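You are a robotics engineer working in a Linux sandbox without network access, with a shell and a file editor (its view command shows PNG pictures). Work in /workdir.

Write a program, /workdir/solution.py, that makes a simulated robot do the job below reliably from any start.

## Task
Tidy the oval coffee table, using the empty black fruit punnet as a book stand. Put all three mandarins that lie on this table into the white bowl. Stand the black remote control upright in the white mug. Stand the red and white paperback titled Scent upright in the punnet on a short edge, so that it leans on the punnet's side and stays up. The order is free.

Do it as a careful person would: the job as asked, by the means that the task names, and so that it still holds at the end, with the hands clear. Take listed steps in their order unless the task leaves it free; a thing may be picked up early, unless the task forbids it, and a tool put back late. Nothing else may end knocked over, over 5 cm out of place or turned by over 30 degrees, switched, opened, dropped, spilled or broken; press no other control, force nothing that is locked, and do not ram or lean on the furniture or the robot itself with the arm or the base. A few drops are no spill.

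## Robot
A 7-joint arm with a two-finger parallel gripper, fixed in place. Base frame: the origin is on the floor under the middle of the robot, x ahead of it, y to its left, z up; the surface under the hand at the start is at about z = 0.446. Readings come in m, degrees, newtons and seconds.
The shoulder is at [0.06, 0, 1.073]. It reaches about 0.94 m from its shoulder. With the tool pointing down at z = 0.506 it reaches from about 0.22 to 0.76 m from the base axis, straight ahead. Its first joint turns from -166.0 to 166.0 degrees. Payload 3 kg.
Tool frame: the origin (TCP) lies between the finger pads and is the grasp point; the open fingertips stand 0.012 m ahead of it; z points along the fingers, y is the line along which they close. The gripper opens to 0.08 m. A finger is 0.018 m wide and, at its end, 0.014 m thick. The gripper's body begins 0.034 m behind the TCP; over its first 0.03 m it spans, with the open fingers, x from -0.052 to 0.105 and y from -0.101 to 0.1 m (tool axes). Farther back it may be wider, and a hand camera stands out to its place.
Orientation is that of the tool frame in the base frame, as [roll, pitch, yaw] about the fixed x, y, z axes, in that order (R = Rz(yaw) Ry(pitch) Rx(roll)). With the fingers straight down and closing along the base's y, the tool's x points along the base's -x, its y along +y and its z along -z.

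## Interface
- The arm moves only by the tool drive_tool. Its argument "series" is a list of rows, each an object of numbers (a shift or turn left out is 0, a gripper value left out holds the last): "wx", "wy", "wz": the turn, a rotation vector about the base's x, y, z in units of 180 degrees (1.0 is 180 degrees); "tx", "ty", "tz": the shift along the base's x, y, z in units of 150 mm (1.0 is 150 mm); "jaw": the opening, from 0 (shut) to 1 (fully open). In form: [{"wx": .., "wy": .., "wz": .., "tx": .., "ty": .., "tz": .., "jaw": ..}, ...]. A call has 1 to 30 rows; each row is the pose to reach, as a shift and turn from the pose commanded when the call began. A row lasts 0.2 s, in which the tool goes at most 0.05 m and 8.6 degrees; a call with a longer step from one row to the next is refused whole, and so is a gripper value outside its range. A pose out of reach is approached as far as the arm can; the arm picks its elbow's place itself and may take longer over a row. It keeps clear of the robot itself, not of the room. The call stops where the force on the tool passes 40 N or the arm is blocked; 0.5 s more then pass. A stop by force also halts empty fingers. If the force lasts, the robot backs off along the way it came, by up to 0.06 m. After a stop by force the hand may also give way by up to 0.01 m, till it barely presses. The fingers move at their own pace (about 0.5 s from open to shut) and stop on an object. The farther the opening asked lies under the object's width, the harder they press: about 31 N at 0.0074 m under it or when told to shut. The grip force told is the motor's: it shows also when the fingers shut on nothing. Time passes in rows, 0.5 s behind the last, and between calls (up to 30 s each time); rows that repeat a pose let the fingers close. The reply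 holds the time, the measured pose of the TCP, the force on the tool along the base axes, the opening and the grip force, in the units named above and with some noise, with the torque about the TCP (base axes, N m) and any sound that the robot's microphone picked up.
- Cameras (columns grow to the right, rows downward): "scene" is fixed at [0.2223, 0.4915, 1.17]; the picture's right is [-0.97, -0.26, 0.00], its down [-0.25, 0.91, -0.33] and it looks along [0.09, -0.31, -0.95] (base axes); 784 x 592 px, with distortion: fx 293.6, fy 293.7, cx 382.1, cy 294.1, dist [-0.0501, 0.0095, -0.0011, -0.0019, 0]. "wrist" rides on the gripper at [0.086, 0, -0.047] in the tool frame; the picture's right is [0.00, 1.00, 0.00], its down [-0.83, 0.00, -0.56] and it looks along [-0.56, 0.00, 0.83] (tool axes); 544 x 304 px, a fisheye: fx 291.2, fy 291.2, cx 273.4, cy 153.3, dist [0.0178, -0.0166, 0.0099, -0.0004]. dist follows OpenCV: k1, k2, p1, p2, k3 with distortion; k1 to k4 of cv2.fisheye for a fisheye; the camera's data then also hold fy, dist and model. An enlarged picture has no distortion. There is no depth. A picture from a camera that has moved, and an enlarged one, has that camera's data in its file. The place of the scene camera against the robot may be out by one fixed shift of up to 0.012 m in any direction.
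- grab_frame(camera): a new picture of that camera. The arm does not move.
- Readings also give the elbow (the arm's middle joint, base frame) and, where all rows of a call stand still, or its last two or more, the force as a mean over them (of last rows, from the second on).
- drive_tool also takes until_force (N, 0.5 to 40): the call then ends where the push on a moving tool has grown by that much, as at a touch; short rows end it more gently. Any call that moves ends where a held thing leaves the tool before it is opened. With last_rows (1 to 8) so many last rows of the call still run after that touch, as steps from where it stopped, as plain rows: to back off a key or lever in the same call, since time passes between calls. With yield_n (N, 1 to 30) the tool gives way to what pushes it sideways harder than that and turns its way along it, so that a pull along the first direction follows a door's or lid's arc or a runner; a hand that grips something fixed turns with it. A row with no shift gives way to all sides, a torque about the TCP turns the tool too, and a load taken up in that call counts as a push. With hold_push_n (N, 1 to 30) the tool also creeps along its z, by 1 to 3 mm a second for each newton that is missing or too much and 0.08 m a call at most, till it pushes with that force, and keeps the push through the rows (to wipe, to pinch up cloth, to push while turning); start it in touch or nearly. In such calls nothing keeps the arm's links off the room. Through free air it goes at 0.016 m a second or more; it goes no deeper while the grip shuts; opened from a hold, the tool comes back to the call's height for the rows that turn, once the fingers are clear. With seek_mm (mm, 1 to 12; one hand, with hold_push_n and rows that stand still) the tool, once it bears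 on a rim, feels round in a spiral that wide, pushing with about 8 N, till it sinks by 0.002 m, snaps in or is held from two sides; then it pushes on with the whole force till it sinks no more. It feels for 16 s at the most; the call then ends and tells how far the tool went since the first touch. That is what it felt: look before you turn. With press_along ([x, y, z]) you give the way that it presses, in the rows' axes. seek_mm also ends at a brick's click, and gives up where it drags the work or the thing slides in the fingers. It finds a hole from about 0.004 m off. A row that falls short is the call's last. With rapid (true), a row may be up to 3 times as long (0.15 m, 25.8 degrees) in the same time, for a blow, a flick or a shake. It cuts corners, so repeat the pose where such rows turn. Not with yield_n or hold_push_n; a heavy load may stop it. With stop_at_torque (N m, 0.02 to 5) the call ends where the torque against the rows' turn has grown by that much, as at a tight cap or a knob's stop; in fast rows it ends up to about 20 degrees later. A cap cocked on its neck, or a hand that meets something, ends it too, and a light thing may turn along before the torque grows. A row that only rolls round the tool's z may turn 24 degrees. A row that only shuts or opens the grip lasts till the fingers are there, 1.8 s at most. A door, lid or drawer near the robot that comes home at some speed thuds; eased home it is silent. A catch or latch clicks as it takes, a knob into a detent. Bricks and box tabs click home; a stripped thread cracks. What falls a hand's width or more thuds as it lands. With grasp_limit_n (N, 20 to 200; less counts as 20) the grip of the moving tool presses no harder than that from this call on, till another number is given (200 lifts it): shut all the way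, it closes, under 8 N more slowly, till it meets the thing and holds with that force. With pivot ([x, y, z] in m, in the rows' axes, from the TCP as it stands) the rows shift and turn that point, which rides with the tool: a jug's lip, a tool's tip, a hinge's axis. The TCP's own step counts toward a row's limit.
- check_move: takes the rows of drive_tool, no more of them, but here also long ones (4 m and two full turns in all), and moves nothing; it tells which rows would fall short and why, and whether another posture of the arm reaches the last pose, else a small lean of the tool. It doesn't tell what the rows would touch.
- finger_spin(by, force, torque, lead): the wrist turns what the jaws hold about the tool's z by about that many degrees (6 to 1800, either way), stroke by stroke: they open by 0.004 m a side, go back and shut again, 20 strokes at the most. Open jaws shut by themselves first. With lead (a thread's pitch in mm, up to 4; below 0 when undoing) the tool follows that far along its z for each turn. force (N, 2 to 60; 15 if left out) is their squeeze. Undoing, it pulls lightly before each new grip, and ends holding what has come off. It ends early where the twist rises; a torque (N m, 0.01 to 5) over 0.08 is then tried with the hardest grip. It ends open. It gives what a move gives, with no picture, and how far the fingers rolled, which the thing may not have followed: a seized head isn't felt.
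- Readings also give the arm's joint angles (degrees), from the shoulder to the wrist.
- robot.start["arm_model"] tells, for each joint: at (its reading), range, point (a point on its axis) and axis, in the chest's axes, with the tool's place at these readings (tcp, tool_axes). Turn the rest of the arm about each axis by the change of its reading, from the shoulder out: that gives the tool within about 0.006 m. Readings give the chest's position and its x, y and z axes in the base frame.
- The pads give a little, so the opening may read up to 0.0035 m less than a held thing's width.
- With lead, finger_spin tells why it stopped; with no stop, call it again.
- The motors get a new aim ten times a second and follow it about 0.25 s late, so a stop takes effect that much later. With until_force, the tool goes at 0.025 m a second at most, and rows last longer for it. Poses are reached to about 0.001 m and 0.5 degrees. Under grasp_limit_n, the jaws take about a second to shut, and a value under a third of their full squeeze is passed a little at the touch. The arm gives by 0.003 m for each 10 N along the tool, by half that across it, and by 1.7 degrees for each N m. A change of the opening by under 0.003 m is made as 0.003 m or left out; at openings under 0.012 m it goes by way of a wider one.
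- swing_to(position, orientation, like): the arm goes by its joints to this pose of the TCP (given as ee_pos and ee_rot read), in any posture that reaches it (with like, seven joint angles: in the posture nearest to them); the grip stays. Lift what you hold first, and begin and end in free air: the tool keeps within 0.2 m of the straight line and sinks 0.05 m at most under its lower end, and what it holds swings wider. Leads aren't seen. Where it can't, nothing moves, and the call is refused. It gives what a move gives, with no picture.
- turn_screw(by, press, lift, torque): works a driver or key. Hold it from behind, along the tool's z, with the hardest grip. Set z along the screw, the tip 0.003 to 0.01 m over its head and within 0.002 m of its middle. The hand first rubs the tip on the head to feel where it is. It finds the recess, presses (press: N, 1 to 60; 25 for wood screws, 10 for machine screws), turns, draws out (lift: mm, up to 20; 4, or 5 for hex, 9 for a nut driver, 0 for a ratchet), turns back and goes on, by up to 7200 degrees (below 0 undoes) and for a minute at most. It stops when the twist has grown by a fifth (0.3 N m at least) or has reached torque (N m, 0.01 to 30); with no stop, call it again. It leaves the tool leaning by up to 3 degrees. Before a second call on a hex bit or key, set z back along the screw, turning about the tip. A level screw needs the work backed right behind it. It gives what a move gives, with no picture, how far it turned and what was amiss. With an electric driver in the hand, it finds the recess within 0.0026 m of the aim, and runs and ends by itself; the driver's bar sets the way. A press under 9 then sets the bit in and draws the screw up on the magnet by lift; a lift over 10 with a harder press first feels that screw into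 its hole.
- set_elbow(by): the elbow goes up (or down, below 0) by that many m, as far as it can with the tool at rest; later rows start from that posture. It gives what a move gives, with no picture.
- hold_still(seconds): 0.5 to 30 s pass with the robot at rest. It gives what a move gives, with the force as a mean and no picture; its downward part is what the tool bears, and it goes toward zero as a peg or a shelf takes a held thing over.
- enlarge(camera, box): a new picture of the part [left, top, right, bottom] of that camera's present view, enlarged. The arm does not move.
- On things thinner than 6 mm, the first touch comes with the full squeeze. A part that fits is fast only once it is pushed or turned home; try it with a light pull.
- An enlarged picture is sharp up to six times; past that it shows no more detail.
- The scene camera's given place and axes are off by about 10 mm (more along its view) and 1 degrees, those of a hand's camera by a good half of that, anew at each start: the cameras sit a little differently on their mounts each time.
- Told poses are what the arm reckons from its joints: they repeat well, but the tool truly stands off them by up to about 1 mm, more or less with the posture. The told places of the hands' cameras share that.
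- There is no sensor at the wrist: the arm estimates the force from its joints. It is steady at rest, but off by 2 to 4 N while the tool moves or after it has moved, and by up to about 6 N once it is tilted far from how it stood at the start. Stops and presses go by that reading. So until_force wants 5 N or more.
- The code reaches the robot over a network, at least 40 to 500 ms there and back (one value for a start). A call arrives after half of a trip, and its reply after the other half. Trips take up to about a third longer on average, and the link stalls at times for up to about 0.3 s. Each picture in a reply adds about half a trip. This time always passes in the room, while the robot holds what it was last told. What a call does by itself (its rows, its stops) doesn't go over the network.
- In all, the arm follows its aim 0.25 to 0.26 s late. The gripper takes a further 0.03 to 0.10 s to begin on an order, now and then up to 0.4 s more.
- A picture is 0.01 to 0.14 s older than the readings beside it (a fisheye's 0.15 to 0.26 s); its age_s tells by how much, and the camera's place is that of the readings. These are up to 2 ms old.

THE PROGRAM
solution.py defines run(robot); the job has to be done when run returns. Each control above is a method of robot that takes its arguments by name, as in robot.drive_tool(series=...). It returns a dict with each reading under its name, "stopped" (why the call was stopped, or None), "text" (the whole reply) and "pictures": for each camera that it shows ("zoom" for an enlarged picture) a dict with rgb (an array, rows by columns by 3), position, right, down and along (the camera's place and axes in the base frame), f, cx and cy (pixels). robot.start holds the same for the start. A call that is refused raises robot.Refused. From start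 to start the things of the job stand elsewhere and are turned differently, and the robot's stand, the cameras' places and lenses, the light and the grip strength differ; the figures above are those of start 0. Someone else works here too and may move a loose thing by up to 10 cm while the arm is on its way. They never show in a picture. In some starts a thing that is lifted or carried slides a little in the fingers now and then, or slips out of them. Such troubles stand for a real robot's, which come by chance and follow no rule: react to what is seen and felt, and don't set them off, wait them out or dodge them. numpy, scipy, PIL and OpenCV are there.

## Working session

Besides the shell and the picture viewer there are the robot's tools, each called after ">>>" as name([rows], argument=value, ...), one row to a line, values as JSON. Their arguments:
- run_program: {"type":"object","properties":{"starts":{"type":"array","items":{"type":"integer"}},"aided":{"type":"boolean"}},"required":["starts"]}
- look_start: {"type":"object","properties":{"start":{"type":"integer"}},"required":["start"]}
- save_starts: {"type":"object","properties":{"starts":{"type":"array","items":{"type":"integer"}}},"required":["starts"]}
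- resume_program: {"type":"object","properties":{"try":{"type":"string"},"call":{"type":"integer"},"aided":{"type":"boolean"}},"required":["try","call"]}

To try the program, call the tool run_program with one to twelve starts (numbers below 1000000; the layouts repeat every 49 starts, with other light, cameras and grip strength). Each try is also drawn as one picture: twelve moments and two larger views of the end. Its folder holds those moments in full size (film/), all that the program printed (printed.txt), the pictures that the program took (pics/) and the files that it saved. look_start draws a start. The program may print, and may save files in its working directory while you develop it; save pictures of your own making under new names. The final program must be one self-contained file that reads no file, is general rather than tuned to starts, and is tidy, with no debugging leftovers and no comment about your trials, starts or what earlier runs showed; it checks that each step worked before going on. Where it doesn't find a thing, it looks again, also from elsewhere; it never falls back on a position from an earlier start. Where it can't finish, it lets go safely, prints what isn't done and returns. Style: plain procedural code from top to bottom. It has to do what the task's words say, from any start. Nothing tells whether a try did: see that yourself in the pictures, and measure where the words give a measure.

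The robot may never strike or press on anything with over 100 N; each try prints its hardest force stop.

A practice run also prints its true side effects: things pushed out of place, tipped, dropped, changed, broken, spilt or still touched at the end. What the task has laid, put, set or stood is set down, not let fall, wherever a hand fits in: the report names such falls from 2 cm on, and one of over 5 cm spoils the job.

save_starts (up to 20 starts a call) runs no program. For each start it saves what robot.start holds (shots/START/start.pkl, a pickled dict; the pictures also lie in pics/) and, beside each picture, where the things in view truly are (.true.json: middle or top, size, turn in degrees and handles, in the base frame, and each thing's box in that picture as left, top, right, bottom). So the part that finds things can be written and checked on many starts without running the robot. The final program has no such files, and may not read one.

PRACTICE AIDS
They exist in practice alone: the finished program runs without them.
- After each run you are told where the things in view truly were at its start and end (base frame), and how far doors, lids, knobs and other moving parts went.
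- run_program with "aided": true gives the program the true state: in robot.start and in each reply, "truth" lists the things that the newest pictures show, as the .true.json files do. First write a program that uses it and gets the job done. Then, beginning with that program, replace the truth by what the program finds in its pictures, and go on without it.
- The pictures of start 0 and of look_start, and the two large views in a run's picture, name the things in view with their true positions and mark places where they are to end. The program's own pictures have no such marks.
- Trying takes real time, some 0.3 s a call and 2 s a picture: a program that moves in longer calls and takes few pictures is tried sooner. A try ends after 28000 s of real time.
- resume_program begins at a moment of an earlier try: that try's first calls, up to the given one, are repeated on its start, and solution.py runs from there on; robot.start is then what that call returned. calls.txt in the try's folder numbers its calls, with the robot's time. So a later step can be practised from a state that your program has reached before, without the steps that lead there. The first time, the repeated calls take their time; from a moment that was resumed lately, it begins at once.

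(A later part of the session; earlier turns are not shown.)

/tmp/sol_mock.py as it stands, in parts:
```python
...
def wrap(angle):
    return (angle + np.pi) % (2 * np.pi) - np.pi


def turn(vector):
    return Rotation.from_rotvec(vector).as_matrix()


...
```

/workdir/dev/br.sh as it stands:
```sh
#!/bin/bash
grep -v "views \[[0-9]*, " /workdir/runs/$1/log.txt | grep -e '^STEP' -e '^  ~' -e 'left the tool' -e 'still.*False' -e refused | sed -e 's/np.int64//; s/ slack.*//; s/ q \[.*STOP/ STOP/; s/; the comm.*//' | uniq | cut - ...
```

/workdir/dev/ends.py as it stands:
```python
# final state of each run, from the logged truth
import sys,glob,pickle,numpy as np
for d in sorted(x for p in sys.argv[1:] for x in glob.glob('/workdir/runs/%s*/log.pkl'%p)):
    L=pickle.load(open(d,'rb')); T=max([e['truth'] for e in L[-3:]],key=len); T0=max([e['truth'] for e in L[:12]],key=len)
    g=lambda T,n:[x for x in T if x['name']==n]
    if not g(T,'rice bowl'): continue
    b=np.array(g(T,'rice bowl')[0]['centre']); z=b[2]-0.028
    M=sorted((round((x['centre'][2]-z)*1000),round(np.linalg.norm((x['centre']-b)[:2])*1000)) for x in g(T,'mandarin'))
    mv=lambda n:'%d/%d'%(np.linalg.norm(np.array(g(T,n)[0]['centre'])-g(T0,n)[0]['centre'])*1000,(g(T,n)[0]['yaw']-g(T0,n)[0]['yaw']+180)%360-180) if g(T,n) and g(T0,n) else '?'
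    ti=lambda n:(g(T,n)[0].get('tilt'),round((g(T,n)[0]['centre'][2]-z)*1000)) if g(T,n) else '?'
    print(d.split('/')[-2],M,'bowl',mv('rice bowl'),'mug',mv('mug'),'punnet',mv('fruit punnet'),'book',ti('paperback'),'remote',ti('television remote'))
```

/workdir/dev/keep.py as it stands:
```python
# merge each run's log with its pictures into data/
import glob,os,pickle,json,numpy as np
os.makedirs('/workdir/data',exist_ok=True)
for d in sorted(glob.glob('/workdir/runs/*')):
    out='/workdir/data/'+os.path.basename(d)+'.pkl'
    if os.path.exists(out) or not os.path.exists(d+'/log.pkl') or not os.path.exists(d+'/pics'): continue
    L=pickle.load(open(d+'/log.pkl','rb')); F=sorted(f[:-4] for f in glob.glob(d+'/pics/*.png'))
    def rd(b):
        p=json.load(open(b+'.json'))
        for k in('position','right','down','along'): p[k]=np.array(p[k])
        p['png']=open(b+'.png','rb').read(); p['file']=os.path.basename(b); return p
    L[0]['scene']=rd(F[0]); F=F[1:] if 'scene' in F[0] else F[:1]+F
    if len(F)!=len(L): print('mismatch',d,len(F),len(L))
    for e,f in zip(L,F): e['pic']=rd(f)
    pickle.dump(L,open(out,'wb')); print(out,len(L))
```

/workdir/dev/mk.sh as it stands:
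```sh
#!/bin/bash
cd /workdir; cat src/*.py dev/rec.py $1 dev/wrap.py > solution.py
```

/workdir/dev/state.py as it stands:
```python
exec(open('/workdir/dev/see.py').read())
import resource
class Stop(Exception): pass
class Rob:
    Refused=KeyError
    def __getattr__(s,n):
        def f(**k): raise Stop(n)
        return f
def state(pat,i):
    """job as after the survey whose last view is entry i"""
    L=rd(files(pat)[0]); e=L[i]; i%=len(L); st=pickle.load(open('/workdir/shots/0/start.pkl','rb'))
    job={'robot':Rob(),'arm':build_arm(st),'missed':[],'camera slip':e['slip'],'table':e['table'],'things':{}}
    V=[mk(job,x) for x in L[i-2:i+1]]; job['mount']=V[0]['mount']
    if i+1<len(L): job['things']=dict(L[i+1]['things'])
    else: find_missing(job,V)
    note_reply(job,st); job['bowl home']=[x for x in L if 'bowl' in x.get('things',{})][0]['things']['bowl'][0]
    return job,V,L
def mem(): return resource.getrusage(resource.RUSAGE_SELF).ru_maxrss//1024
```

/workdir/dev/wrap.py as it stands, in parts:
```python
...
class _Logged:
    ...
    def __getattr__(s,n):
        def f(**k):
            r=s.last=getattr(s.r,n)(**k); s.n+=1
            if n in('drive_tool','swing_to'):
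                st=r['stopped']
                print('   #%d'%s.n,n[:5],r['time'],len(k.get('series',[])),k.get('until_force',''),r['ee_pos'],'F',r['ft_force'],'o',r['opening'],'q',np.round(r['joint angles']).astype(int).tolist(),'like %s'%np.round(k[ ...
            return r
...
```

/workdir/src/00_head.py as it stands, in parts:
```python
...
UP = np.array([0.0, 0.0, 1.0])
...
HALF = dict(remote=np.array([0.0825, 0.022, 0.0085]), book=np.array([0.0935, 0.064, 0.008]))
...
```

>>> run_program(starts=[319,371,41,47,4,9,26,33,40,6,14,29], aided=true)

```text
start 319: the program ran to its end; ended at 563 s after 330 calls; force stops 0; side effects: none; picture: runs/034_start319/film.png
truly, at the start (base frame, m): mandarin middle [0.613, 0.337, 0.472], turned -144.0 degrees; rice bowl middle [0.719, 0.421, 0.48], turned -100.0 degrees; mandarin middle [0.67, 0.192, 0.472], turned 49.0 degrees; television remote middle [0.423, 0.334, 0.46], turned 74.0 degrees; mug middle [0.477, 0.481, 0.498], turned -14.0 degrees; paperback middle [0.552, 0.12, 0.46], turned -130.0 degrees; fruit punnet middle [0.203, 0.587, 0.538], turned -115.0 degrees; mandarin middle [0.51, 0.232, 0.472], turned 67.0 degrees; remote volume down button middle [0.416, 0.324, 0.471], slid to -0.0 (shut 0.0, open 0.002); remote volume up button middle [0.393, 0.331, 0.471], slid to -0.0 (shut 0.0, open 0.002); remote channel down button middle [0.422, 0.345, 0.471], slid to -0.0 (shut 0.0, open 0.002); remote channel up button middle [0.399, 0.352, 0.471], slid to -0.0 (shut 0.0, open 0.002); remote power button middle [0.359, 0.341, 0.471], slid to -0.0 (shut 0.0, open 0.002); remote mute button middle [0.365, 0.362, 0.471], slid to -0.0 (shut 0.0, open 0.002)
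truly, at the end (base frame, m): mandarin middle [0.697, 0.429, 0.479], turned 169.0 degrees; rice bowl middle [0.714, 0.42, 0.48], turned -92.0 degrees; mandarin middle [0.733, 0.406, 0.485], turned 98.0 degrees; television remote middle [0.464, 0.483, 0.539], turned 45.0 degrees; mug middle [0.477, 0.481, 0.498], turned -14.0 degrees; paperback middle [0.253, 0.562, 0.591], turned -25.0 degrees; fruit punnet middle [0.206, 0.585, 0.538], turned -115.0 degrees; mandarin middle [0.696, 0.395, 0.507], turned 126.0 degrees; bottle cap middle [0.815, 0.243, 0.76], turned 20.0 degrees; tied tulip bunch middle [0.831, 0.043, 0.668], turned -130.0 degrees
truly, parts that move: remote volume down button slides from 0 (shut) to 2 (open) mm: -0 at the start, -0 to -0 on the way, -0 at the end; remote volume up button slides from 0 (shut) to 2 (open) mm: -0 at the start, -0 to -0 on the way, -0 at the end; remote channel down button slides from 0 (shut) to 2 (open) mm: -0 at the start, -0 to -0 on the way, -0 at the end; remote channel up button slides from 0 (shut) to 2 (open) mm: -0 at the start, -0 to -0 on the way, -0 at the end; remote power button slides from 0 (shut) to 2 (open) mm: -0 at the start, -0 to -0 on the way, -0 at the end; remote mute button slides from 0 (shut) to 2 (open) mm: -0 at the start, -0 to -0 on the way, -0 at the end
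move pull mand mand mand retu remo book book The job is done. cpu 91

start 371: the program ran to its end; ended at 666 s after 408 calls; force stops 0; side effects: none; picture: runs/034_start371/film.png
truly, at the start (base frame, m): mandarin middle [0.643, -0.115, 0.468], turned -89.0 degrees; rice bowl middle [0.854, -0.08, 0.476], turned 153.0 degrees; mandarin middle [0.64, -0.286, 0.468], turned -74.0 degrees; television remote middle [0.488, 0.104, 0.457], turned -78.0 degrees; mug middle [0.763, 0.065, 0.494], turned 15.0 degrees; paperback middle [0.447, -0.233, 0.456], turned -98.0 degrees; fruit punnet middle [0.632, 0.325, 0.534], turned -163.0 degrees; mandarin middle [0.555, -0.066, 0.468], turned 39.0 degrees; remote volume down button middle [0.489, 0.115, 0.467], slid to -0.0 (shut 0.0, open 0.002); remote channel down button middle [0.494, 0.094, 0.467], slid to -0.0 (shut 0.0, open 0.002); remote volume up button middle [0.513, 0.12, 0.467], slid to -0.0 (shut 0.0, open 0.002); remote channel up button middle [0.517, 0.099, 0.467], slid to -0.0 (shut 0.0, open 0.002); remote power button middle [0.548, 0.128, 0.467], slid to -0.0 (shut 0.0, open 0.002); remote mute button middle [0.553, 0.107, 0.467], slid to -0.0 (shut 0.0, open 0.002); cake box middle [0.599, 0.305, 0.469], turned -159.0 degrees
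truly, at the end (base frame, m): mandarin middle [0.861, -0.086, 0.474], turned -36.0 degrees; rice bowl middle [0.852, -0.071, 0.476], turned 149.0 degrees; mandarin middle [0.828, -0.086, 0.499], turned -36.0 degrees; television remote middle [0.749, 0.062, 0.536], turned -15.0 degrees; mug middle [0.763, 0.065, 0.494], turned 15.0 degrees; paperback middle [0.65, 0.274, 0.588], turned -72.0 degrees; fruit punnet middle [0.632, 0.324, 0.534], turned -163.0 degrees; mandarin middle [0.842, -0.049, 0.481], turned 81.0 degrees; remote power button middle [0.735, 0.054, 0.6], slid to -0.0 (shut 0.0, open 0.002)
truly, parts that move: remote volume down button slides from 0 (shut) to 2 (open) mm: -0 at the start, -0 to -0 on the way, -0 at the end; remote channel down button slides from 0 (shut) to 2 (open) mm: -0 at the start, -0 to -0 on the way, -0 at the end; remote volume up button slides from 0 (shut) to 2 (open) mm: -0 at the start, -0 to -0 on the way, -0 at the end; remote channel up button slides from 0 (shut) to 2 (open) mm: -0 at the start, -0 to -0 on the way, -0 at the end; remote power button slides from 0 (shut) to 2 (open) mm: -0 at the start, -0 to -0 on the way, -0 at the end; remote mute button slides from 0 (shut) to 2 (open) mm: -0 at the start, -0 to -0 on the way, -0 at the end
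pull mand mand mand retu remo remo book book The job is done. cpu 100

start 41: the program ran to its end; ended at 716 s after 378 calls; force stops 1, the hardest at 40 N; side effects: none; picture: runs/034_start41/film.png
truly, at the start (base frame, m): mandarin middle [0.626, 0.066, 0.461], turned 130.0 degrees; rice bowl middle [0.697, 0.184, 0.469], turned 88.0 degrees; mandarin middle [0.705, -0.071, 0.461], turned -111.0 degrees; television remote middle [0.33, 0.355, 0.45], turned 89.0 degrees; mug middle [0.611, 0.366, 0.487], turned -163.0 degrees; paperback middle [0.374, 0.008, 0.449], turned 168.0 degrees; fruit punnet middle [0.492, 0.605, 0.527], turned -167.0 degrees; mandarin middle [0.328, 0.169, 0.461], turned -15.0 degrees; remote volume down button middle [0.326, 0.344, 0.461], slid to -0.0 (shut 0.0, open 0.002); remote volume up button middle [0.302, 0.345, 0.461], slid to -0.0 (shut 0.0, open 0.002); remote channel down button middle [0.326, 0.366, 0.461], slid to -0.0 (shut 0.0, open 0.002); remote channel up button middle [0.302, 0.367, 0.461], slid to -0.0 (shut 0.0, open 0.002); remote power button middle [0.266, 0.345, 0.461], slid to -0.0 (shut 0.0, open 0.002); remote mute button middle [0.266, 0.367, 0.461], slid to -0.0 (shut 0.0, open 0.002); bottle cap middle [0.593, -0.09, 0.75], turned -33.0 degrees
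truly, at the end (base frame, m): mandarin middle [0.679, 0.184, 0.468], turned 151.0 degrees; rice bowl middle [0.697, 0.183, 0.469], turned 89.0 degrees; mandarin middle [0.697, 0.152, 0.495], turned -139.0 degrees; television remote middle [0.626, 0.371, 0.529], turned -15.0 degrees; mug middle [0.611, 0.366, 0.487], turned -163.0 degrees; paperback middle [0.505, 0.552, 0.581], turned -78.0 degrees; fruit punnet middle [0.493, 0.604, 0.527], turned -168.0 degrees; mandarin middle [0.72, 0.186, 0.474], turned 44.0 degrees; bottle cap middle [0.593, -0.09, 0.75], turned -33.0 degrees; tied tulip bunch middle [0.444, -0.225, 0.658], turned 177.0 degrees
truly, parts that move: remote volume down button slides from 0 (shut) to 2 (open) mm: -0 at the start, -0 to -0 on the way, -0 at the end; remote volume up button slides from 0 (shut) to 2 (open) mm: -0 at the start, -0 to -0 on the way, -0 at the end; remote channel down button slides from 0 (shut) to 2 (open) mm: -0 at the start, -0 to -0 on the way, -0 at the end; remote channel up button slides from 0 (shut) to 2 (open) mm: -0 at the start, -0 to -0 on the way, -0 at the end; remote power button slides from 0 (shut) to 2 (open) mm: -0 at the start, -0 to -0 on the way, -0 at the end; remote mute button slides from 0 (shut) to 2 (open) mm: -0 at the start, -0 to -0 on the way, -0 at the end
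mand mand rake mand remo remo book book book book book The job is done. cpu 169

start 47: the program ran to its end; ended at 816 s after 437 calls; force stops 0; side effects: none; picture: runs/034_start47/film.png
truly, at the start (base frame, m): mandarin middle [0.575, 0.039, 0.467], turned -40.0 degrees; rice bowl middle [0.848, 0.063, 0.475], turned -93.0 degrees; mandarin middle [0.785, -0.124, 0.467], turned 145.0 degrees; television remote middle [0.69, 0.047, 0.455], turned 0.0 degrees; mug middle [0.701, 0.209, 0.493], turned -170.0 degrees; paperback middle [0.464, -0.153, 0.455], turned -24.0 degrees; fruit punnet middle [0.589, 0.419, 0.533], turned -158.0 degrees; mandarin middle [0.538, 0.193, 0.467], turned -110.0 degrees; bottle cap middle [0.803, -0.25, 0.755], turned -23.0 degrees; remote volume down button middle [0.679, 0.051, 0.466], slid to -0.0 (shut 0.0, open 0.002); remote volume up button middle [0.68, 0.075, 0.466], slid to -0.0 (shut 0.0, open 0.002); remote channel down button middle [0.701, 0.051, 0.466], slid to -0.0 (shut 0.0, open 0.002); remote power button middle [0.68, 0.111, 0.466], slid to -0.0 (shut 0.0, open 0.002); remote channel up button middle [0.702, 0.075, 0.466], slid to -0.0 (shut 0.0, open 0.002); remote mute button middle [0.702, 0.111, 0.466], slid to -0.0 (shut 0.0, open 0.002); tied tulip bunch middle [0.678, -0.408, 0.664], turned -173.0 degrees
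truly, at the end (base frame, m): mandarin middle [0.849, 0.083, 0.486], turned -19.0 degrees; rice bowl middle [0.848, 0.056, 0.475], turned -111.0 degrees; mandarin middle [0.844, 0.043, 0.473], turned 92.0 degrees; television remote middle [0.715, 0.211, 0.535], turned 165.0 degrees; mug middle [0.701, 0.209, 0.493], turned -170.0 degrees; paperback middle [0.612, 0.368, 0.586], turned 111.0 degrees; fruit punnet middle [0.59, 0.416, 0.533], turned -159.0 degrees; mandarin middle [0.815, 0.059, 0.504], turned 134.0 degrees; bottle cap middle [0.803, -0.25, 0.755], turned -23.0 degrees; tied tulip bunch middle [0.678, -0.408, 0.664], turned -173.0 degrees
truly, parts that move: remote volume down button slides from 0 (shut) to 2 (open) mm: -0 at the start, -0 to -0 on the way, -0 at the end; remote volume up button slides from 0 (shut) to 2 (open) mm: -0 at the start, -0 to -0 on the way, -0 at the end; remote channel down button slides from 0 (shut) to 2 (open) mm: -0 at the start, -0 to -0 on the way, -0 at the end; remote power button slides from 0 (shut) to 2 (open) mm: -0 at the start, -0 to -0 on the way, -0 at the end; remote channel up button slides from 0 (shut) to 2 (open) mm: -0 at the start, -0 to -0 on the way, -0 at the end; remote mute button slides from 0 (shut) to 2 (open) mm: -0 at the start, -0 to -0 on the way, -0 at the end
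hook book A swing was refused: it found no way there; nothing moved A swing was refused: it found no way there; nothing moved book A swing was refused: it found no way there; nothing moved A swing was refused: it found no way there; nothing moved book remo pull pull mand mand mand retu book book The job is done. cpu 155

start 4: the program ran to its end; ended at 754 s after 355 calls; force stops 0; side effects: none; picture: runs/034_start4/film.png
truly, at the start (base frame, m): mandarin middle [0.653, 0.212, 0.461], turned 69.0 degrees; rice bowl middle [0.626, 0.559, 0.469], turned -125.0 degrees; mandarin middle [0.681, 0.436, 0.461], turned -172.0 degrees; television remote middle [0.348, 0.496, 0.449], turned 125.0 degrees; mug middle [0.456, 0.591, 0.487], turned -43.0 degrees; paperback middle [0.495, 0.275, 0.449], turned -58.0 degrees; fruit punnet middle [0.188, 0.679, 0.527], turned -116.0 degrees; mandarin middle [0.223, 0.406, 0.461], turned 53.0 degrees; tied tulip bunch middle [0.807, 0.124, 0.657], turned -131.0 degrees; flower vase middle [0.786, 0.111, 0.538], turned -131.0 degrees; wine bottle middle [0.794, 0.325, 0.597], turned 19.0 degrees
truly, at the end (base frame, m): mandarin middle [0.618, 0.541, 0.468], turned -45.0 degrees; rice bowl middle [0.627, 0.554, 0.469], turned -121.0 degrees; mandarin middle [0.649, 0.531, 0.495], turned -113.0 degrees; television remote middle [0.447, 0.602, 0.528], turned -60.0 degrees; mug middle [0.456, 0.591, 0.487], turned -43.0 degrees; paperback middle [0.238, 0.654, 0.58], turned -25.0 degrees; fruit punnet middle [0.191, 0.677, 0.527], turned -115.0 degrees; mandarin middle [0.637, 0.58, 0.48], turned -147.0 degrees; bottle cap middle [0.794, 0.325, 0.749], turned 19.0 degrees; tied tulip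 bunch middle [0.807, 0.124, 0.657], turned -131.0 degrees
truly, parts that move: remote volume down button slides from 0 (shut) to 2 (open) mm: -0 at the start, -0 to -0 on the way, -0 at the end; remote channel down button slides from 0 (shut) to 2 (open) mm: -0 at the start, -0 to -0 on the way, -0 at the end; remote volume up button slides from 0 (shut) to 2 (open) mm: -0 at the start, -0 to -0 on the way, -0 at the end; remote channel up button slides from 0 (shut) to 2 (open) mm: -0 at the start, -0 to -0 on the way, -0 at the end; remote power button slides from 0 (shut) to 2 (open) mm: -0 at the start, -0 to -0 on the way, -0 at the end; remote mute button slides from 0 (shut) to 2 (open) mm: -0 at the start, -0 to -0 on the way, -0 at the end
pull mand mand rake mand retu remo book book The job is done. cpu 104

start 9: the program ran to its end; ended at 575 s after 343 calls; force stops 0; side effects: none; picture: runs/034_start9/film.png
truly, at the start (base frame, m): mandarin middle [0.601, -0.105, 0.477], turned -56.0 degrees; rice bowl middle [0.868, -0.013, 0.485], turned -87.0 degrees; mandarin middle [0.729, -0.104, 0.477], turned -32.0 degrees; television remote middle [0.545, 0.089, 0.466], turned -79.0 degrees; mug middle [0.744, 0.11, 0.504], turned 168.0 degrees; paperback middle [0.514, -0.268, 0.465], turned -147.0 degrees; fruit punnet middle [0.62, 0.329, 0.543], turned -160.0 degrees; mandarin middle [0.456, -0.094, 0.477], turned -68.0 degrees; tied tulip bunch middle [0.673, -0.5, 0.674], turned -176.0 degrees; bottle cap middle [0.805, -0.348, 0.766], turned -26.0 degrees
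truly, at the end (base frame, m): mandarin middle [0.87, 0.023, 0.491], turned -28.0 degrees; rice bowl middle [0.865, 0.0, 0.485], turned -84.0 degrees; mandarin middle [0.866, -0.019, 0.484], turned -33.0 degrees; television remote middle [0.76, 0.109, 0.545], turned -30.0 degrees; mug middle [0.744, 0.11, 0.504], turned 168.0 degrees; paperback middle [0.639, 0.277, 0.597], turned -70.0 degrees; fruit punnet middle [0.621, 0.326, 0.543], turned -160.0 degrees; mandarin middle [0.835, 0.003, 0.505], turned -38.0 degrees; bottle cap middle [0.805, -0.348, 0.766], turned -26.0 degrees; tied tulip bunch middle [0.673, -0.5, 0.674], turned -176.0 degrees
truly, parts that move: remote mute button slides from 0 (shut) to 2 (open) mm: -0 at the start, -0 to -0 on the way, -0 at the end; remote power button slides from 0 (shut) to 2 (open) mm: -0 at the start, -0 to -0 on the way, -0 at the end; remote channel up button slides from 0 (shut) to 2 (open) mm: -0 at the start, -0 to -0 on the way, -0 at the end; remote volume up button slides from 0 (shut) to 2 (open) mm: -0 at the start, -0 to -0 on the way, -0 at the end; remote channel down button slides from 0 (shut) to 2 (open) mm: -0 at the start, -0 to -0 on the way, -0 at the end; remote volume down button slides from 0 (shut) to 2 (open) mm: -0 at the start, -0 to -0 on the way, -0 at the end
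pull mand pull mand mand mand retu remo book book The job is done. cpu 96

start 26: the program ran to its end; ended at 707 s after 348 calls; force stops 0; side effects: none; picture: runs/034_start26/film.png
truly, at the start (base frame, m): mandarin middle [0.509, 0.271, 0.465], turned 179.0 degrees; rice bowl middle [0.593, 0.417, 0.473], turned -56.0 degrees; mandarin middle [0.739, 0.355, 0.465], turned -171.0 degrees; television remote middle [0.285, 0.227, 0.453], turned 60.0 degrees; mug middle [0.42, 0.545, 0.491], turned 139.0 degrees; paperback middle [0.563, 0.062, 0.453], turned -126.0 degrees; fruit punnet middle [0.158, 0.522, 0.531], turned -117.0 degrees; mandarin middle [0.315, 0.045, 0.465], turned 27.0 degrees; remote channel down button middle [0.287, 0.239, 0.464], slid to -0.0 (shut 0.0, open 0.002); remote channel up button middle [0.267, 0.25, 0.464], slid to -0.0 (shut 0.0, open 0.002); remote mute button middle [0.235, 0.268, 0.464], slid to -0.0 (shut 0.0, open 0.002); remote volume down button middle [0.277, 0.219, 0.464], slid to -0.0 (shut 0.0, open 0.002); remote volume up button middle [0.256, 0.231, 0.464], slid to -0.0 (shut 0.0, open 0.002); remote power button middle [0.224, 0.249, 0.464], slid to -0.0 (shut 0.0, open 0.002); cake box middle [0.15, 0.485, 0.466], turned -113.0 degrees
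truly, at the end (base frame, m): mandarin middle [0.594, 0.399, 0.472], turned -163.0 degrees; rice bowl middle [0.593, 0.417, 0.473], turned -57.0 degrees; mandarin middle [0.561, 0.413, 0.496], turned -129.0 degrees; television remote middle [0.435, 0.541, 0.532], turned -45.0 degrees; mug middle [0.42, 0.545, 0.491], turned 139.0 degrees; paperback middle [0.206, 0.496, 0.584], turned -27.0 degrees; fruit punnet middle [0.16, 0.521, 0.531], turned -117.0 degrees; mandarin middle [0.592, 0.442, 0.479], turned -8.0 degrees; bottle cap middle [0.759, 0.158, 0.753], turned 18.0 degrees; tied tulip bunch middle [0.768, -0.043, 0.661], turned -132.0 degrees
truly, parts that move: remote channel down button slides from 0 (shut) to 2 (open) mm: -0 at the start, -0 to -0 on the way, -0 at the end; remote channel up button slides from 0 (shut) to 2 (open) mm: -0 at the start, -0 to -0 on the way, -0 at the end; remote mute button slides from 0 (shut) to 2 (open) mm: -0 at the start, -0 to -0 on the way, -0 at the end; remote volume down button slides from 0 (shut) to 2 (open) mm: -0 at the start, -0 to -0 on the way, -0 at the end; remote volume up button slides from 0 (shut) to 2 (open) mm: -0 at the start, -0 to -0 on the way, -0 at the end; remote power button slides from 0 (shut) to 2 (open) mm: -0 at the start, -0 to -0 on the way, -0 at the end
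mand mand rake mand A swing was refused: it found no way there; nothing moved remo book book book book The job is done. cpu 103

start 33: the program ran to its end; ended at 523 s after 288 calls; force stops 0; side effects: none; picture: runs/034_start33/film.png
truly, at the start (base frame, m): mandarin middle [0.737, 0.101, 0.474], turned 55.0 degrees; rice bowl middle [0.702, 0.243, 0.482], turned -73.0 degrees; mandarin middle [0.554, 0.203, 0.474], turned -161.0 degrees; television remote middle [0.44, 0.299, 0.462], turned 66.0 degrees; mug middle [0.684, 0.408, 0.5], turned 86.0 degrees; paperback middle [0.422, 0.122, 0.462], turned -93.0 degrees; fruit punnet middle [0.467, 0.685, 0.54], turned -162.0 degrees; mandarin middle [0.295, 0.409, 0.474], turned -27.0 degrees; bottle cap middle [0.631, 0.002, 0.762], turned -27.0 degrees; tied tulip bunch middle [0.495, -0.145, 0.671], turned -177.0 degrees; wine bottle middle [0.631, 0.002, 0.61], turned -27.0 degrees; flower vase middle [0.471, -0.139, 0.552], turned -177.0 degrees
truly, at the end (base frame, m): mandarin middle [0.708, 0.228, 0.48], turned 33.0 degrees; rice bowl middle [0.701, 0.243, 0.482], turned -74.0 degrees; mandarin middle [0.692, 0.267, 0.491], turned -172.0 degrees; television remote middle [0.684, 0.393, 0.542], turned -15.0 degrees; mug middle [0.684, 0.408, 0.5], turned 86.0 degrees; paperback middle [0.486, 0.633, 0.594], turned 107.0 degrees; fruit punnet middle [0.468, 0.683, 0.54], turned -163.0 degrees; mandarin middle [0.675, 0.226, 0.509], turned -139.0 degrees; bottle cap middle [0.631, 0.002, 0.762], turned -27.0 degrees; tied tulip bunch middle [0.495, -0.145, 0.671], turned -177.0 degrees
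truly, parts that move: remote channel down button slides from 0 (shut) to 2 (open) mm: -0 at the start, -0 to -0 on the way, -0 at the end; remote channel up button slides from 0 (shut) to 2 (open) mm: -0 at the start, -0 to -0 on the way, -0 at the end; remote mute button slides from 0 (shut) to 2 (open) mm: -0 at the start, -0 to -0 on the way, -0 at the end; remote volume down button slides from 0 (shut) to 2 (open) mm: -0 at the start, -0 to -0 on the way, -0 at the end; remote volume up button slides from 0 (shut) to 2 (open) mm: -0 at the start, -0 to -0 on the way, -0 at the end; remote power button slides from 0 (shut) to 2 (open) mm: -0 at the start, -0 to -0 on the way, -0 at the end
mand mand mand mand remo book book book The job is done. cpu 99

start 40: the program ran to its end; ended at 617 s after 312 calls; force stops 0; side effects: none; picture: runs/034_start40/film.png
truly, at the start (base frame, m): mandarin middle [0.671, 0.258, 0.472], turned 24.0 degrees; rice bowl middle [0.758, 0.367, 0.48], turned 22.0 degrees; mandarin middle [0.59, 0.116, 0.472], turned -107.0 degrees; television remote middle [0.415, 0.42, 0.46], turned 74.0 degrees; mug middle [0.567, 0.572, 0.498], turned -12.0 degrees; paperback middle [0.397, 0.181, 0.46], turned -146.0 degrees; fruit punnet middle [0.235, 0.657, 0.538], turned -127.0 degrees; mandarin middle [0.44, 0.074, 0.472], turned -58.0 degrees; remote power button middle [0.351, 0.427, 0.471], slid to -0.0 (shut 0.0, open 0.002); remote mute button middle [0.357, 0.448, 0.471], slid to -0.0 (shut 0.0, open 0.002); remote volume up button middle [0.385, 0.417, 0.471], slid to -0.0 (shut 0.0, open 0.002); remote channel up button middle [0.392, 0.438, 0.471], slid to -0.0 (shut 0.0, open 0.002); remote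 volume down button middle [0.408, 0.41, 0.471], slid to -0.0 (shut 0.0, open 0.002); remote channel down button middle [0.415, 0.431, 0.471], slid to -0.0 (shut 0.0, open 0.002); cake box middle [0.221, 0.622, 0.473], turned -122.0 degrees
truly, at the end (base frame, m): mandarin middle [0.749, 0.349, 0.479], turned -42.0 degrees; rice bowl middle [0.754, 0.367, 0.48], turned 27.0 degrees; mandarin middle [0.757, 0.391, 0.487], turned -78.0 degrees; television remote middle [0.552, 0.574, 0.539], turned 0.0 degrees; mug middle [0.567, 0.572, 0.498], turned -12.0 degrees; paperback middle [0.191, 0.688, 0.591], turned 144.0 degrees; fruit punnet middle [0.234, 0.658, 0.538], turned -126.0 degrees; mandarin middle [0.784, 0.36, 0.506], turned -56.0 degrees; bottle cap middle [0.765, 0.195, 0.76], turned 8.0 degrees; tied tulip bunch middle [0.739, -0.004, 0.668], turned -142.0 degrees
truly, parts that move: remote power button slides from 0 (shut) to 2 (open) mm: -0 at the start, -0 to -0 on the way, -0 at the end; remote mute button slides from 0 (shut) to 2 (open) mm: -0 at the start, -0 to -0 on the way, -0 at the end; remote volume up button slides from 0 (shut) to 2 (open) mm: -0 at the start, -0 to -0 on the way, -0 at the end; remote channel up button slides from 0 (shut) to 2 (open) mm: -0 at the start, -0 to -0 on the way, -0 at the end; remote volume down button slides from 0 (shut) to 2 (open) mm: -0 at the start, -0 to -0 on the way, -0 at the end; remote channel down button slides from 0 (shut) to 2 (open) mm: -0 at the start, -0 to -0 on the way, -0 at the end
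pull mand mand mand retu remo book book The job is done. cpu 87

start 6: the program ran to its end; ended at 547 s after 316 calls; force stops 0; side effects: mandarin was let fall 2 cm into its place; picture: runs/034_start6/film.png
truly, at the start (base frame, m): mandarin middle [0.658, 0.035, 0.468], turned 143.0 degrees; rice bowl middle [0.781, 0.135, 0.476], turned -87.0 degrees; mandarin middle [0.556, 0.215, 0.468], turned -141.0 degrees; television remote middle [0.528, 0.382, 0.456], turned 78.0 degrees; mug middle [0.722, 0.351, 0.494], turned -162.0 degrees; paperback middle [0.49, 0.058, 0.456], turned -149.0 degrees; fruit punnet middle [0.603, 0.589, 0.534], turned -168.0 degrees; mandarin middle [0.466, 0.233, 0.468], turned -103.0 degrees; remote mute button middle [0.468, 0.406, 0.467], slid to -0.0 (shut 0.0, open 0.002); remote power button middle [0.463, 0.385, 0.467], slid to -0.0 (shut 0.0, open 0.002)
truly, at the end (base frame, m): mandarin middle [0.738, 0.121, 0.476], turned 124.0 degrees; rice bowl middle [0.749, 0.135, 0.476], turned -80.0 degrees; mandarin middle [0.761, 0.156, 0.483], turned -156.0 degrees; television remote middle [0.738, 0.358, 0.536], turned -30.0 degrees; mug middle [0.722, 0.351, 0.494], turned -162.0 degrees; paperback middle [0.617, 0.532, 0.588], turned -79.0 degrees; fruit punnet middle [0.605, 0.584, 0.534], turned -168.0 degrees; mandarin middle [0.723, 0.151, 0.504], turned -100.0 degrees; bottle cap middle [0.692, -0.108, 0.756], turned -34.0 degrees; tied tulip bunch middle [0.54, -0.24, 0.665], turned 176.0 degrees
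truly, parts that move: remote mute button slides from 0 (shut) to 2 (open) mm: -0 at the start, -0 to -0 on the way, -0 at the end; remote power button slides from 0 (shut) to 2 (open) mm: -0 at the start, -0 to -0 on the way, -0 at the end; remote volume down button slides from 0 (shut) to 2 (open) mm: -0 at the start, -0 to -0 on the way, -0 at the end; remote channel down button slides from 0 (shut) to 2 (open) mm: -0 at the start, -0 to -0 on the way, -0 at the end; remote volume up button slides from 0 (shut) to 2 (open) mm: -0 at the start, -0 to -0 on the way, -0 at the end; remote channel up button slides from 0 (shut) to 2 (open) mm: -0 at the start, -0 to -0 on the way, -0 at the end
pull mand mand mand remo remo book book The job is done. cpu 92

start 14: the program ran to its end; ended at 525 s after 301 calls; force stops 1, the hardest at 40 N; side effects: none; picture: runs/034_start14/film.png
truly, at the start (base frame, m): mandarin middle [0.6, 0.427, 0.464], turned 78.0 degrees; rice bowl middle [0.675, 0.298, 0.472], turned 63.0 degrees; mandarin middle [0.635, 0.095, 0.464], turned 96.0 degrees; television remote middle [0.319, 0.402, 0.453], turned 126.0 degrees; mug middle [0.466, 0.514, 0.49], turned -117.0 degrees; paperback middle [0.444, 0.004, 0.452], turned 32.0 degrees; fruit punnet middle [0.149, 0.54, 0.53], turned -119.0 degrees; mandarin middle [0.35, 0.174, 0.464], turned -76.0 degrees; bottle cap middle [0.734, 0.151, 0.753], turned 16.0 degrees; tied tulip bunch middle [0.735, -0.05, 0.661], turned -134.0 degrees; wine bottle middle [0.734, 0.151, 0.601], turned 16.0 degrees; flower vase middle [0.713, -0.061, 0.542], turned -134.0 degrees
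truly, at the end (base frame, m): mandarin middle [0.671, 0.317, 0.47], turned 125.0 degrees; rice bowl middle [0.675, 0.299, 0.472], turned 63.0 degrees; mandarin middle [0.687, 0.277, 0.479], turned -15.0 degrees; television remote middle [0.474, 0.528, 0.532], turned -60.0 degrees; mug middle [0.466, 0.514, 0.49], turned -117.0 degrees; paperback middle [0.197, 0.513, 0.584], turned 150.0 degrees; fruit punnet middle [0.151, 0.539, 0.53], turned -120.0 degrees; mandarin middle [0.648, 0.287, 0.491], turned -6.0 degrees; bottle cap middle [0.734, 0.151, 0.753], turned 16.0 degrees; tied tulip bunch middle [0.735, -0.05, 0.661], turned -134.0 degrees
truly, parts that move: remote volume down button slides from 0 (shut) to 2 (open) mm: -0 at the start, -0 to -0 on the way, -0 at the end; remote volume up button slides from 0 (shut) to 2 (open) mm: -0 at the start, -0 to -0 on the way, -0 at the end; remote channel down button slides from 0 (shut) to 2 (open) mm: -0 at the start, -0 to -0 on the way, -0 at the end; remote channel up button slides from 0 (shut) to 2 (open) mm: -0 at the start, -0 to -0 on the way, -0 at the end; remote power button slides from 0 (shut) to 2 (open) mm: -0 at the start, -0 to -0 on the way, -0 at the end; remote mute button slides from 0 (shut) to 2 (open) mm: -0 at the start, -0 to -0 on the way, -0 at the end
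mand mand mand remo book book book book The job is done. cpu 100

start 29: the program ran to its end; ended at 493 s after 285 calls; force stops 0; side effects: none; picture: runs/034_start29/film.png
truly, at the start (base frame, m): mandarin middle [0.429, 0.331, 0.48], turned -113.0 degrees; rice bowl middle [0.604, 0.487, 0.488], turned 98.0 degrees; mandarin middle [0.622, 0.339, 0.48], turned -24.0 degrees; television remote middle [0.259, 0.442, 0.468], turned 130.0 degrees; mug middle [0.489, 0.579, 0.506], turned 59.0 degrees; paperback middle [0.398, 0.131, 0.468], turned -137.0 degrees; fruit punnet middle [0.16, 0.65, 0.546], turned -121.0 degrees; mandarin middle [0.174, 0.337, 0.48], turned 48.0 degrees; tied tulip bunch middle [0.728, 0.042, 0.676], turned -136.0 degrees; bottle cap middle [0.733, 0.243, 0.768], turned 14.0 degrees; flower vase middle [0.706, 0.031, 0.557], turned -136.0 degrees; wine bottle middle [0.733, 0.243, 0.616], turned 14.0 degrees
truly, at the end (base frame, m): mandarin middle [0.582, 0.498, 0.497], turned 60.0 degrees; rice bowl middle [0.596, 0.475, 0.488], turned 98.0 degrees; mandarin middle [0.596, 0.458, 0.486], turned -51.0 degrees; television remote middle [0.482, 0.567, 0.547], turned -60.0 degrees; mug middle [0.489, 0.579, 0.506], turned 59.0 degrees; paperback middle [0.118, 0.684, 0.599], turned 151.0 degrees; fruit punnet middle [0.158, 0.651, 0.546], turned -120.0 degrees; mandarin middle [0.624, 0.488, 0.505], turned 4.0 degrees; bottle cap middle [0.733, 0.243, 0.768], turned 14.0 degrees; tied tulip bunch middle [0.728, 0.042, 0.676], turned -136.0 degrees
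truly, parts that move: remote volume down button slides from 0 (shut) to 2 (open) mm: -0 at the start, -0 to -0 on the way, -0 at the end; remote channel down button slides from 0 (shut) to 2 (open) mm: -0 at the start, -0 to -0 on the way, -0 at the end; remote volume up button slides from 0 (shut) to 2 (open) mm: -0 at the start, -0 to -0 on the way, -0 at the end; remote channel up button slides from 0 (shut) to 2 (open) mm: -0 at the start, -0 to -0 on the way, -0 at the end; remote power button slides from 0 (shut) to 2 (open) mm: -0 at the start, -0 to -0 on the way, -0 at the end; remote mute button slides from 0 (shut) to 2 (open) mm: -0 at the start, -0 to -0 on the way, -0 at the end
pull mand mand mand remo book book The job is done. cpu 89
```

```bash
cd /workdir && python dev/keep.py >/dev/null; python dev/ends.py 034; for s in 41 14; do echo == $s; grep -n "STOP" runs/034_start$s/log.txt | grep -v "has grown\|as much as" | cut -c1-260 | sed 's/ q \[[^]]*\]//' ; done
```

```text
034_start14 [(26, 18), (35, 25), (47, 30)] bowl 1/0 mug 0/0 punnet 2/-1 book (81, 140) remote (90, 88)
034_start26 [(27, 18), (34, 25), (51, 32)] bowl 0/-1 mug 0/0 punnet 2/0 book (81, 139) remote (90, 87)
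034_start29 [(26, 17), (37, 27), (45, 31)] bowl 14/0 mug 0/0 punnet 2/1 book (77, 139) remote (90, 87)
034_start319 [(27, 19), (33, 24), (55, 31)] bowl 5/8 mug 0/0 punnet 3/0 book (81, 139) remote (90, 87)
034_start33 [(26, 17), (37, 26), (55, 31)] bowl 1/-1 mug 0/0 punnet 2/-1 book (99, 140) remote (90, 88)
034_start371 [(26, 17), (33, 24), (51, 28)] bowl 9/-4 mug 0/0 punnet 1/0 book (81, 140) remote (90, 88)
034_start4 [(27, 16), (39, 28), (54, 32)] bowl 5/4 mug 0/0 punnet 3/1 book (81, 139) remote (90, 87)
034_start40 [(27, 19), (35, 24), (54, 31)] bowl 4/5 mug 0/0 punnet 1/1 book (81, 139) remote (90, 87)
034_start41 [(27, 18), (33, 23), (54, 31)] bowl 1/1 mug 0/0 punnet 1/-1 book (99, 140) remote (90, 88)
034_start47 [(26, 14), (39, 27), (57, 33)] bowl 6/-18 mug 0/0 punnet 3/-1 book (100, 139) remote (90, 88)
034_start6 [(28, 18), (35, 24), (56, 31)] bowl 32/7 mug 0/0 punnet 5/0 book (81, 140) remote (90, 88)
034_start9 [(27, 19), (34, 24), (48, 30)] bowl 13/3 mug 0/0 punnet 3/0 book (82, 140) remote (90, 88)
== 41
229:   #195 swing 343.9 0  [0.3749, 0.3787, 0.5507] F [3.1, 0.0, -0.2] o 0.0 like [48, 60, 0, 107, -29, 29, -58] STOP the held thing left the tool; the commanded pose is now the measured one
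333:   #283 drive 524.1 30 16 [0.4136, 0.0071, 0.463] F [0.1, 1.0, -0.1] o 0.07  STOP stopped in row 18: the force on the tool passed its limit at 40 N (the readings are from after the s
== 14
256:   #224 drive 393.4 30 16 [0.4977, 0.0998, 0.4643] F [-0.9, -0.5, 0.7] o 0.0697  STOP stopped in row 22: the force on the tool passed its limit at 40 N (the readings are from after the s
```

```bash
cd /workdir && sed -n 326,338p runs/034_start41/log.txt | cut -c1-190; echo; sed -n 249,260p runs/034_start14/log.txt | cut -c1-190; grep "find book" runs/034_start14/log.txt | tail -9; bash dev/br.sh 034_start14 | tail -9; echo; grep -B2 "refused" runs/034_start47/log.txt runs/034_start26/log.txt -h | cut -c1-170; bash dev/br.sh 034_start47 | head -20
```

```text
   #276 drive 509.1 2  [0.445, 0.4647, 1.0393] F [0.5, 0.0, 0.0] o 0.07 q [34, 20, 13, 96, 13, 79, 48]  
   #277 swing 511.4 0  [0.4042, 0.3625, 0.7318] F [0.6, 1.5, 0.5] o 0.07 q [49, 38, -5, 118, 21, 46, -9]  
   #278 swing 513.7 0  [0.3871, 0.0905, 0.6263] F [1.7, 1.3, -1.0] o 0.07 q [66, 55, -26, 141, 28, 12, -64]  
  = find book views [52] True 0.84 [0.376 0.025 0.442] err [-1.1  0.2 -0. ] -0.3
  ~ book shove_ways ('(0, -28, 0)', 'c2.43 slack 0.21 room 0.044 gap 0.020')
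   #281 drive 517.7 8  [0.3972, -0.0418, 0.496] F [0.7, 2.7, 1.1] o 0.07 q [40, 79, -18, 126, 23, -6, -71]  
   #282 drive 519.9 8 8 [0.3941, -0.0608, 0.4613] F [-0.5, 1.7, 1.6] o 0.07 q [37, 85, -18, 121, 22, -7, -70]  
   #283 drive 524.1 30 16 [0.4136, 0.0071, 0.463] F [0.1, 1.0, -0.1] o 0.07 q [48, 85, -19, 120, 21, -5, -69]  STOP stopped in row 18: the force on the tool passed its limit at 40 N (the rea
   #284 drive 525.6 4  [0.4143, 0.0083, 0.481] F [2.2, 0.7, -1.0] o 0.07 q [48, 82, -19, 123, 20, -6, -69]  
   #285 drive 526.6 2  [0.4126, 0.0313, 0.5244] F [1.2, 2.1, 0.7] o 0.07 q [52, 74, -20, 129, 20, -3, -69]  
STEP book_to_punnet book cpu 24
   #286 drive 527.9 2  [0.4126, 0.0324, 0.5251] F [0.4, 2.0, -0.3] o 0.0799 q [52, 74, -21, 130, 20, -3, -69]  
   #287 swing 530.0 0  [0.4865, 0.1017, 0.7367] F [-0.4, 0.9, -1.9] o 0.0799 q [27, 32, -12, 130, 10, 41, -32]  

   #217 swing 377.5 0  [0.3058, 0.4416, 0.9312] F [2.8, -0.5, 0.9] o 0.0697 q [48, 10, 2, 130, 48, 59, 24]  
   #218 swing 379.4 0  [0.4558, 0.3374, 0.7795] F [1.4, 1.2, 2.9] o 0.0697 q [42, 28, -6, 130, 89, 38, 34]  
   #219 swing 381.9 0  [0.4589, 0.0737, 0.6455] F [0.5, 2.3, 0.7] o 0.0697 q [37, 47, -16, 130, 131, 17, 44]  
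  = find book views [41] True 0.87 [0.479 0.085 0.444] err [ 0.5  0.2 -0. ] -0.5
  ~ book shove_ways ('(0, -15, 0)', 'c0.85 slack 0.24 room 0.050 gap 0.041')
   #222 drive 386.3 8  [0.5568, 0.1536, 0.5011] F [-1.1, 0.9, 1.5] o 0.0697 q [31, 76, -6, 91, 116, 7, 63]  
   #223 drive 388.5 8 8 [0.565, 0.1598, 0.4628] F [0.2, -0.8, 2.3] o 0.0697 q [30, 84, -5, 83, 110, 5, 68]  
   #224 drive 393.4 30 16 [0.4977, 0.0998, 0.4643] F [-0.9, -0.5, 0.7] o 0.0697 q [36, 80, -13, 98, 136, 18, 46]  STOP stopped in row 22: the force on the tool passed its limit at 40 N (the 
   #225 drive 394.8 4  [0.4993, 0.1028, 0.4841] F [-0.8, -0.5, -0.2] o 0.0697 q [36, 76, -13, 101, 136, 17, 46]  
   #226 drive 395.8 2  [0.4882, 0.0962, 0.532] F [-0.6, 0.1, -1.1] o 0.0697 q [36, 68, -14, 110, 136, 18, 44]  
STEP book_to_punnet book cpu 7
   #227 drive 396.8 2  [0.4885, 0.0964, 0.5319] F [-0.5, -0.1, -0.6] o 0.0797 q [36, 68, -14, 110, 136, 18, 44]  
  = find book views [26, 27, 28] True 0.78 [0.446 0.006 0.444] err [1.6 2.3 0. ] 0.3
  = find book views [34, 35, 36] True 0.78 [0.446 0.006 0.444] err [ 1.8  2.  -0. ] 0.3
  = find book views [37] True 0.75 [0.445 0.006 0.444] err [ 0.8  2.3 -0. ] 0.1
  = find book views [38, 39, 40] True 0.78 [0.479 0.087 0.444] err [0.9 1.5 0. ] -0.5
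  = find book views [41] True 0.87 [0.479 0.085 0.444] err [ 0.5  0.2 -0. ] -0.5
  = find book views [42, 43, 44] True 0.78 [0.418 0.041 0.444] err [2.  1.8 0. ] -0.2
  = find book views [45] True 0.87 [0.417 0.04  0.444] err [ 0.8  0.6 -0. ] -0.2
  = find book views [46, 47, 48] True 0.77 [0.378 0.011 0.444] err [ 2.2  2.3 -0. ] -0.2
  = find book views [49] True 0.84 [0.378 0.011 0.444] err [ 2.2  1.9 -0. ] 0.1
  ~ book shove_ways ('(3.141592653589793, 0, -0.016)', 'c1.67
STEP book_to_punnet book cpu 9
  ~ book shove_ways ('(0, -15, 0)', 'c0.85
STEP book_to_punnet book cpu 7
  ~ book shove_ways ('(0, 0, 0)', 'c0.39
STEP book_to_punnet book cpu 10
  ~ book scoop_ways ('((1, -1, (0.046), 42), (0.3490658503988659))', 'c2.42
  ~ punnet punnet_ways ('(-1.5707963267948966, 3.141592653589793)', 'c-0.48
STEP book_to_punnet book cpu 3

   #93 drive 202.7 2  [0.3636, -0.1988, 0.5137] F [-0.1, 0.4, -1.2] o 0.016 q [-50, 75, -3, 106, 71, 65, -93]  
   #94 drive 206.8 16  [0.4213, -0.0983, 0.6362] F [-0.4, 1.1, -3.1] o 0.016 q [-20, 51, 16, 126, 110, -13, -91]  
A swing was refused: it found no way there; nothing moved
A swing was refused: it found no way there; nothing moved
--
   #124 drive 269.9 2  [0.3694, -0.1882, 0.5143] F [-1.6, -0.6, -1.8] o 0.016 q [-50, 75, -2, 108, 75, 63, -94]  
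   #125 drive 274.6 16  [0.4346, -0.0911, 0.6361] F [0.5, 1.0, -5.6] o 0.016 q [-23, 52, 19, 124, 110, -16, -88]  
A swing was refused: it found no way there; nothing moved
A swing was refused: it found no way there; nothing moved
--
   #189 swing 388.5 0  [0.5554, 0.1107, 0.8917] F [0.1, 0.1, 1.0] o 0.0659 q [28, 25, 0, 117, -46, 77, -37]  
   #190 swing 390.4 0  [0.4901, 0.2293, 0.7115] F [1.9, -2.0, 1.3] o 0.0659 q [36, 40, 3, 125, -81, 52, -11]  
A swing was refused: it found no way there; nothing moved
  ~ bowl pull_ways None
  ~ mandarin 3 hook_ways ('(0, 16, -1, 45)', 'c-2.03
STEP hook_mandarin mandarin 3 cpu 0
  ~ bowl pull_ways None
  ~ book shove_ways ('(3.141592653589793, 0, 0)', 'c0.00
STEP book_to_punnet book cpu 11
  ~ bowl pull_ways None
  ~ book scoop_ways ('((1, -1, (0.046), 84), (0.4886921905584123))', 'c1.87
A swing was refused: it found no way there; nothing moved
  ~ punnet punnet_ways None
STEP book_to_punnet book cpu 3
  ~ bowl pull_ways None
  ~ book scoop_ways ('((1, -1, (0.046), 84), (0.4886921905584123))', 'c2.36
A swing was refused: it found no way there; nothing moved
  ~ punnet punnet_ways None
STEP book_to_punnet book cpu 3
  ~ bowl pull_ways None
  ~ remote slide_ways None
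  ~ remote remote_ways ('(-1, 72)', 'c1.82
  ~ mug mug_ways ('255', 'c0.74
```

```bash
cd /workdir && python - <<'E'
s=open('dev/wrap.py').read()
s=s.replace("""            r=s.last=getattr(s.r,n)(**k); s.n+=1
""","""            try: r=s.last=getattr(s.r,n)(**k); s.n+=1
            except s.Refused: s.n+=1; print('   #%d REFUSED'%s.n,n,{a:np.round(b,3).tolist() for a,b in k.items() if a!='series'}); raise
""")
open('dev/wrap.py','w').write(s)
E
sed -n 90,100p runs/034_start47/calls.txt; grep -n -A14 "#94 " runs/034_start47/log.txt | cut -c1-170; cat > /tmp/t1.py <<'E'
exec(open('/workdir/dev/state.py').read())
for pat,i in (('034_start41',55),('034_start14',44)):
    job,V,L=state(pat,i); t=job['table']; p,y=job['things']['book']
    C=p+np.array(list(product((-1,1),(-1,1),(0,))))*HALF['book']@turn(UP*y).T
    print(((C-t['place'])@turn(UP*t['yaw'])*1000)[:,:2].round().tolist(), ((L[i-3]['things']['book'][0]-t['place'])@turn(UP*t['yaw'])*1000).round())
E
python /tmp/t1.py; grep -l "passed its limit" runs/*/log.txt
```

```text
90 195.6 s drive_tool
91 198.3 s drive_tool
92 201.4 s drive_tool
93 202.7 s drive_tool
94 206.8 s drive_tool
95 209.3 s swing_to
96 214.4 s drive_tool
97 215.5 s drive_tool
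98 220.2 s drive_tool
99 222.1 s drive_tool
100 223.7 s drive_tool
132:   #94 drive 206.8 16  [0.4213, -0.0983, 0.6362] F [-0.4, 1.1, -3.1] o 0.016 q [-20, 51, 16, 126, 110, -13, -91]  
133-A swing was refused: it found no way there; nothing moved
134-A swing was refused: it found no way there; nothing moved
135-  ~ punnet punnet_ways None
136-   #95 swing 209.3 0  [0.4218, -0.0982, 0.6368] F [-1.7, 1.8, -2.2] o 0.016 q [-19, 50, 15, 126, 110, -12, -90]  
137-   #96 drive 214.4 21  [0.3639, -0.1989, 0.5262] F [-1.6, -0.2, -5.2] o 0.016 q [-52, 73, -1, 109, 69, 62, -92]  
138-   #97 drive 215.5 2 8 [0.3646, -0.1993, 0.5163] F [-0.2, -0.7, -1.4] o 0.016 q [-52, 75, -1, 107, 69, 62, -92]  
139-   #98 drive 220.2 20  [0.3335, -0.2516, 0.4588] F [-0.6, 1.4, -1.1] o 0.0547 q [-56, 86, -5, 91, 63, 68, -89]  
140-   #99 drive 222.1 2  [0.3337, -0.2514, 0.4589] F [-0.6, 1.6, -0.9] o 0.0547 q [-56, 86, -5, 91, 63, 68, -89]  
141-   #100 drive 223.7 4  [0.3196, -0.2744, 0.4724] F [0.4, -0.7, -1.5] o 0.0547 q [-58, 85, -6, 91, 62, 70, -89]  
142-   #101 drive 224.8 2  [0.3025, -0.3043, 0.4915] F [0.5, 1.4, -1.8] o 0.0547 q [-60, 83, -9, 90, 59, 73, -88]  
143-STEP book_to_punnet book cpu 3
144-   #102 drive 226.1 2  [0.3026, -0.3042, 0.4915] F [0.6, 0.7, -2.0] o 0.0797 q [-60, 83, -9, 90, 59, 73, -88]  
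145-   #103 swing 228.6 0  [0.4143, -0.4318, 0.7377] F [1.3, 0.6, -0.5] o 0.0797 q [-50, 52, -14, 96, 50, 77, -86]  
146-   #104 swing 230.3 0  [0.4706, -0.4344, 1.0164] F [0.3, 0.4, -0.4] o 0.0797 q [-41, 20, -18, 102, 41, 79, -84]  
[[115.0, -178.0], [-12.0, -192.0], [95.0, 8.0], [-33.0, -6.0]] [ 93. -89.  -0.]
[[-12.0, -69.0], [112.0, -101.0], [-59.0, -250.0], [65.0, -282.0]] [  41. -101.    0.]
runs/034_start14/log.txt
runs/034_start41/log.txt
```

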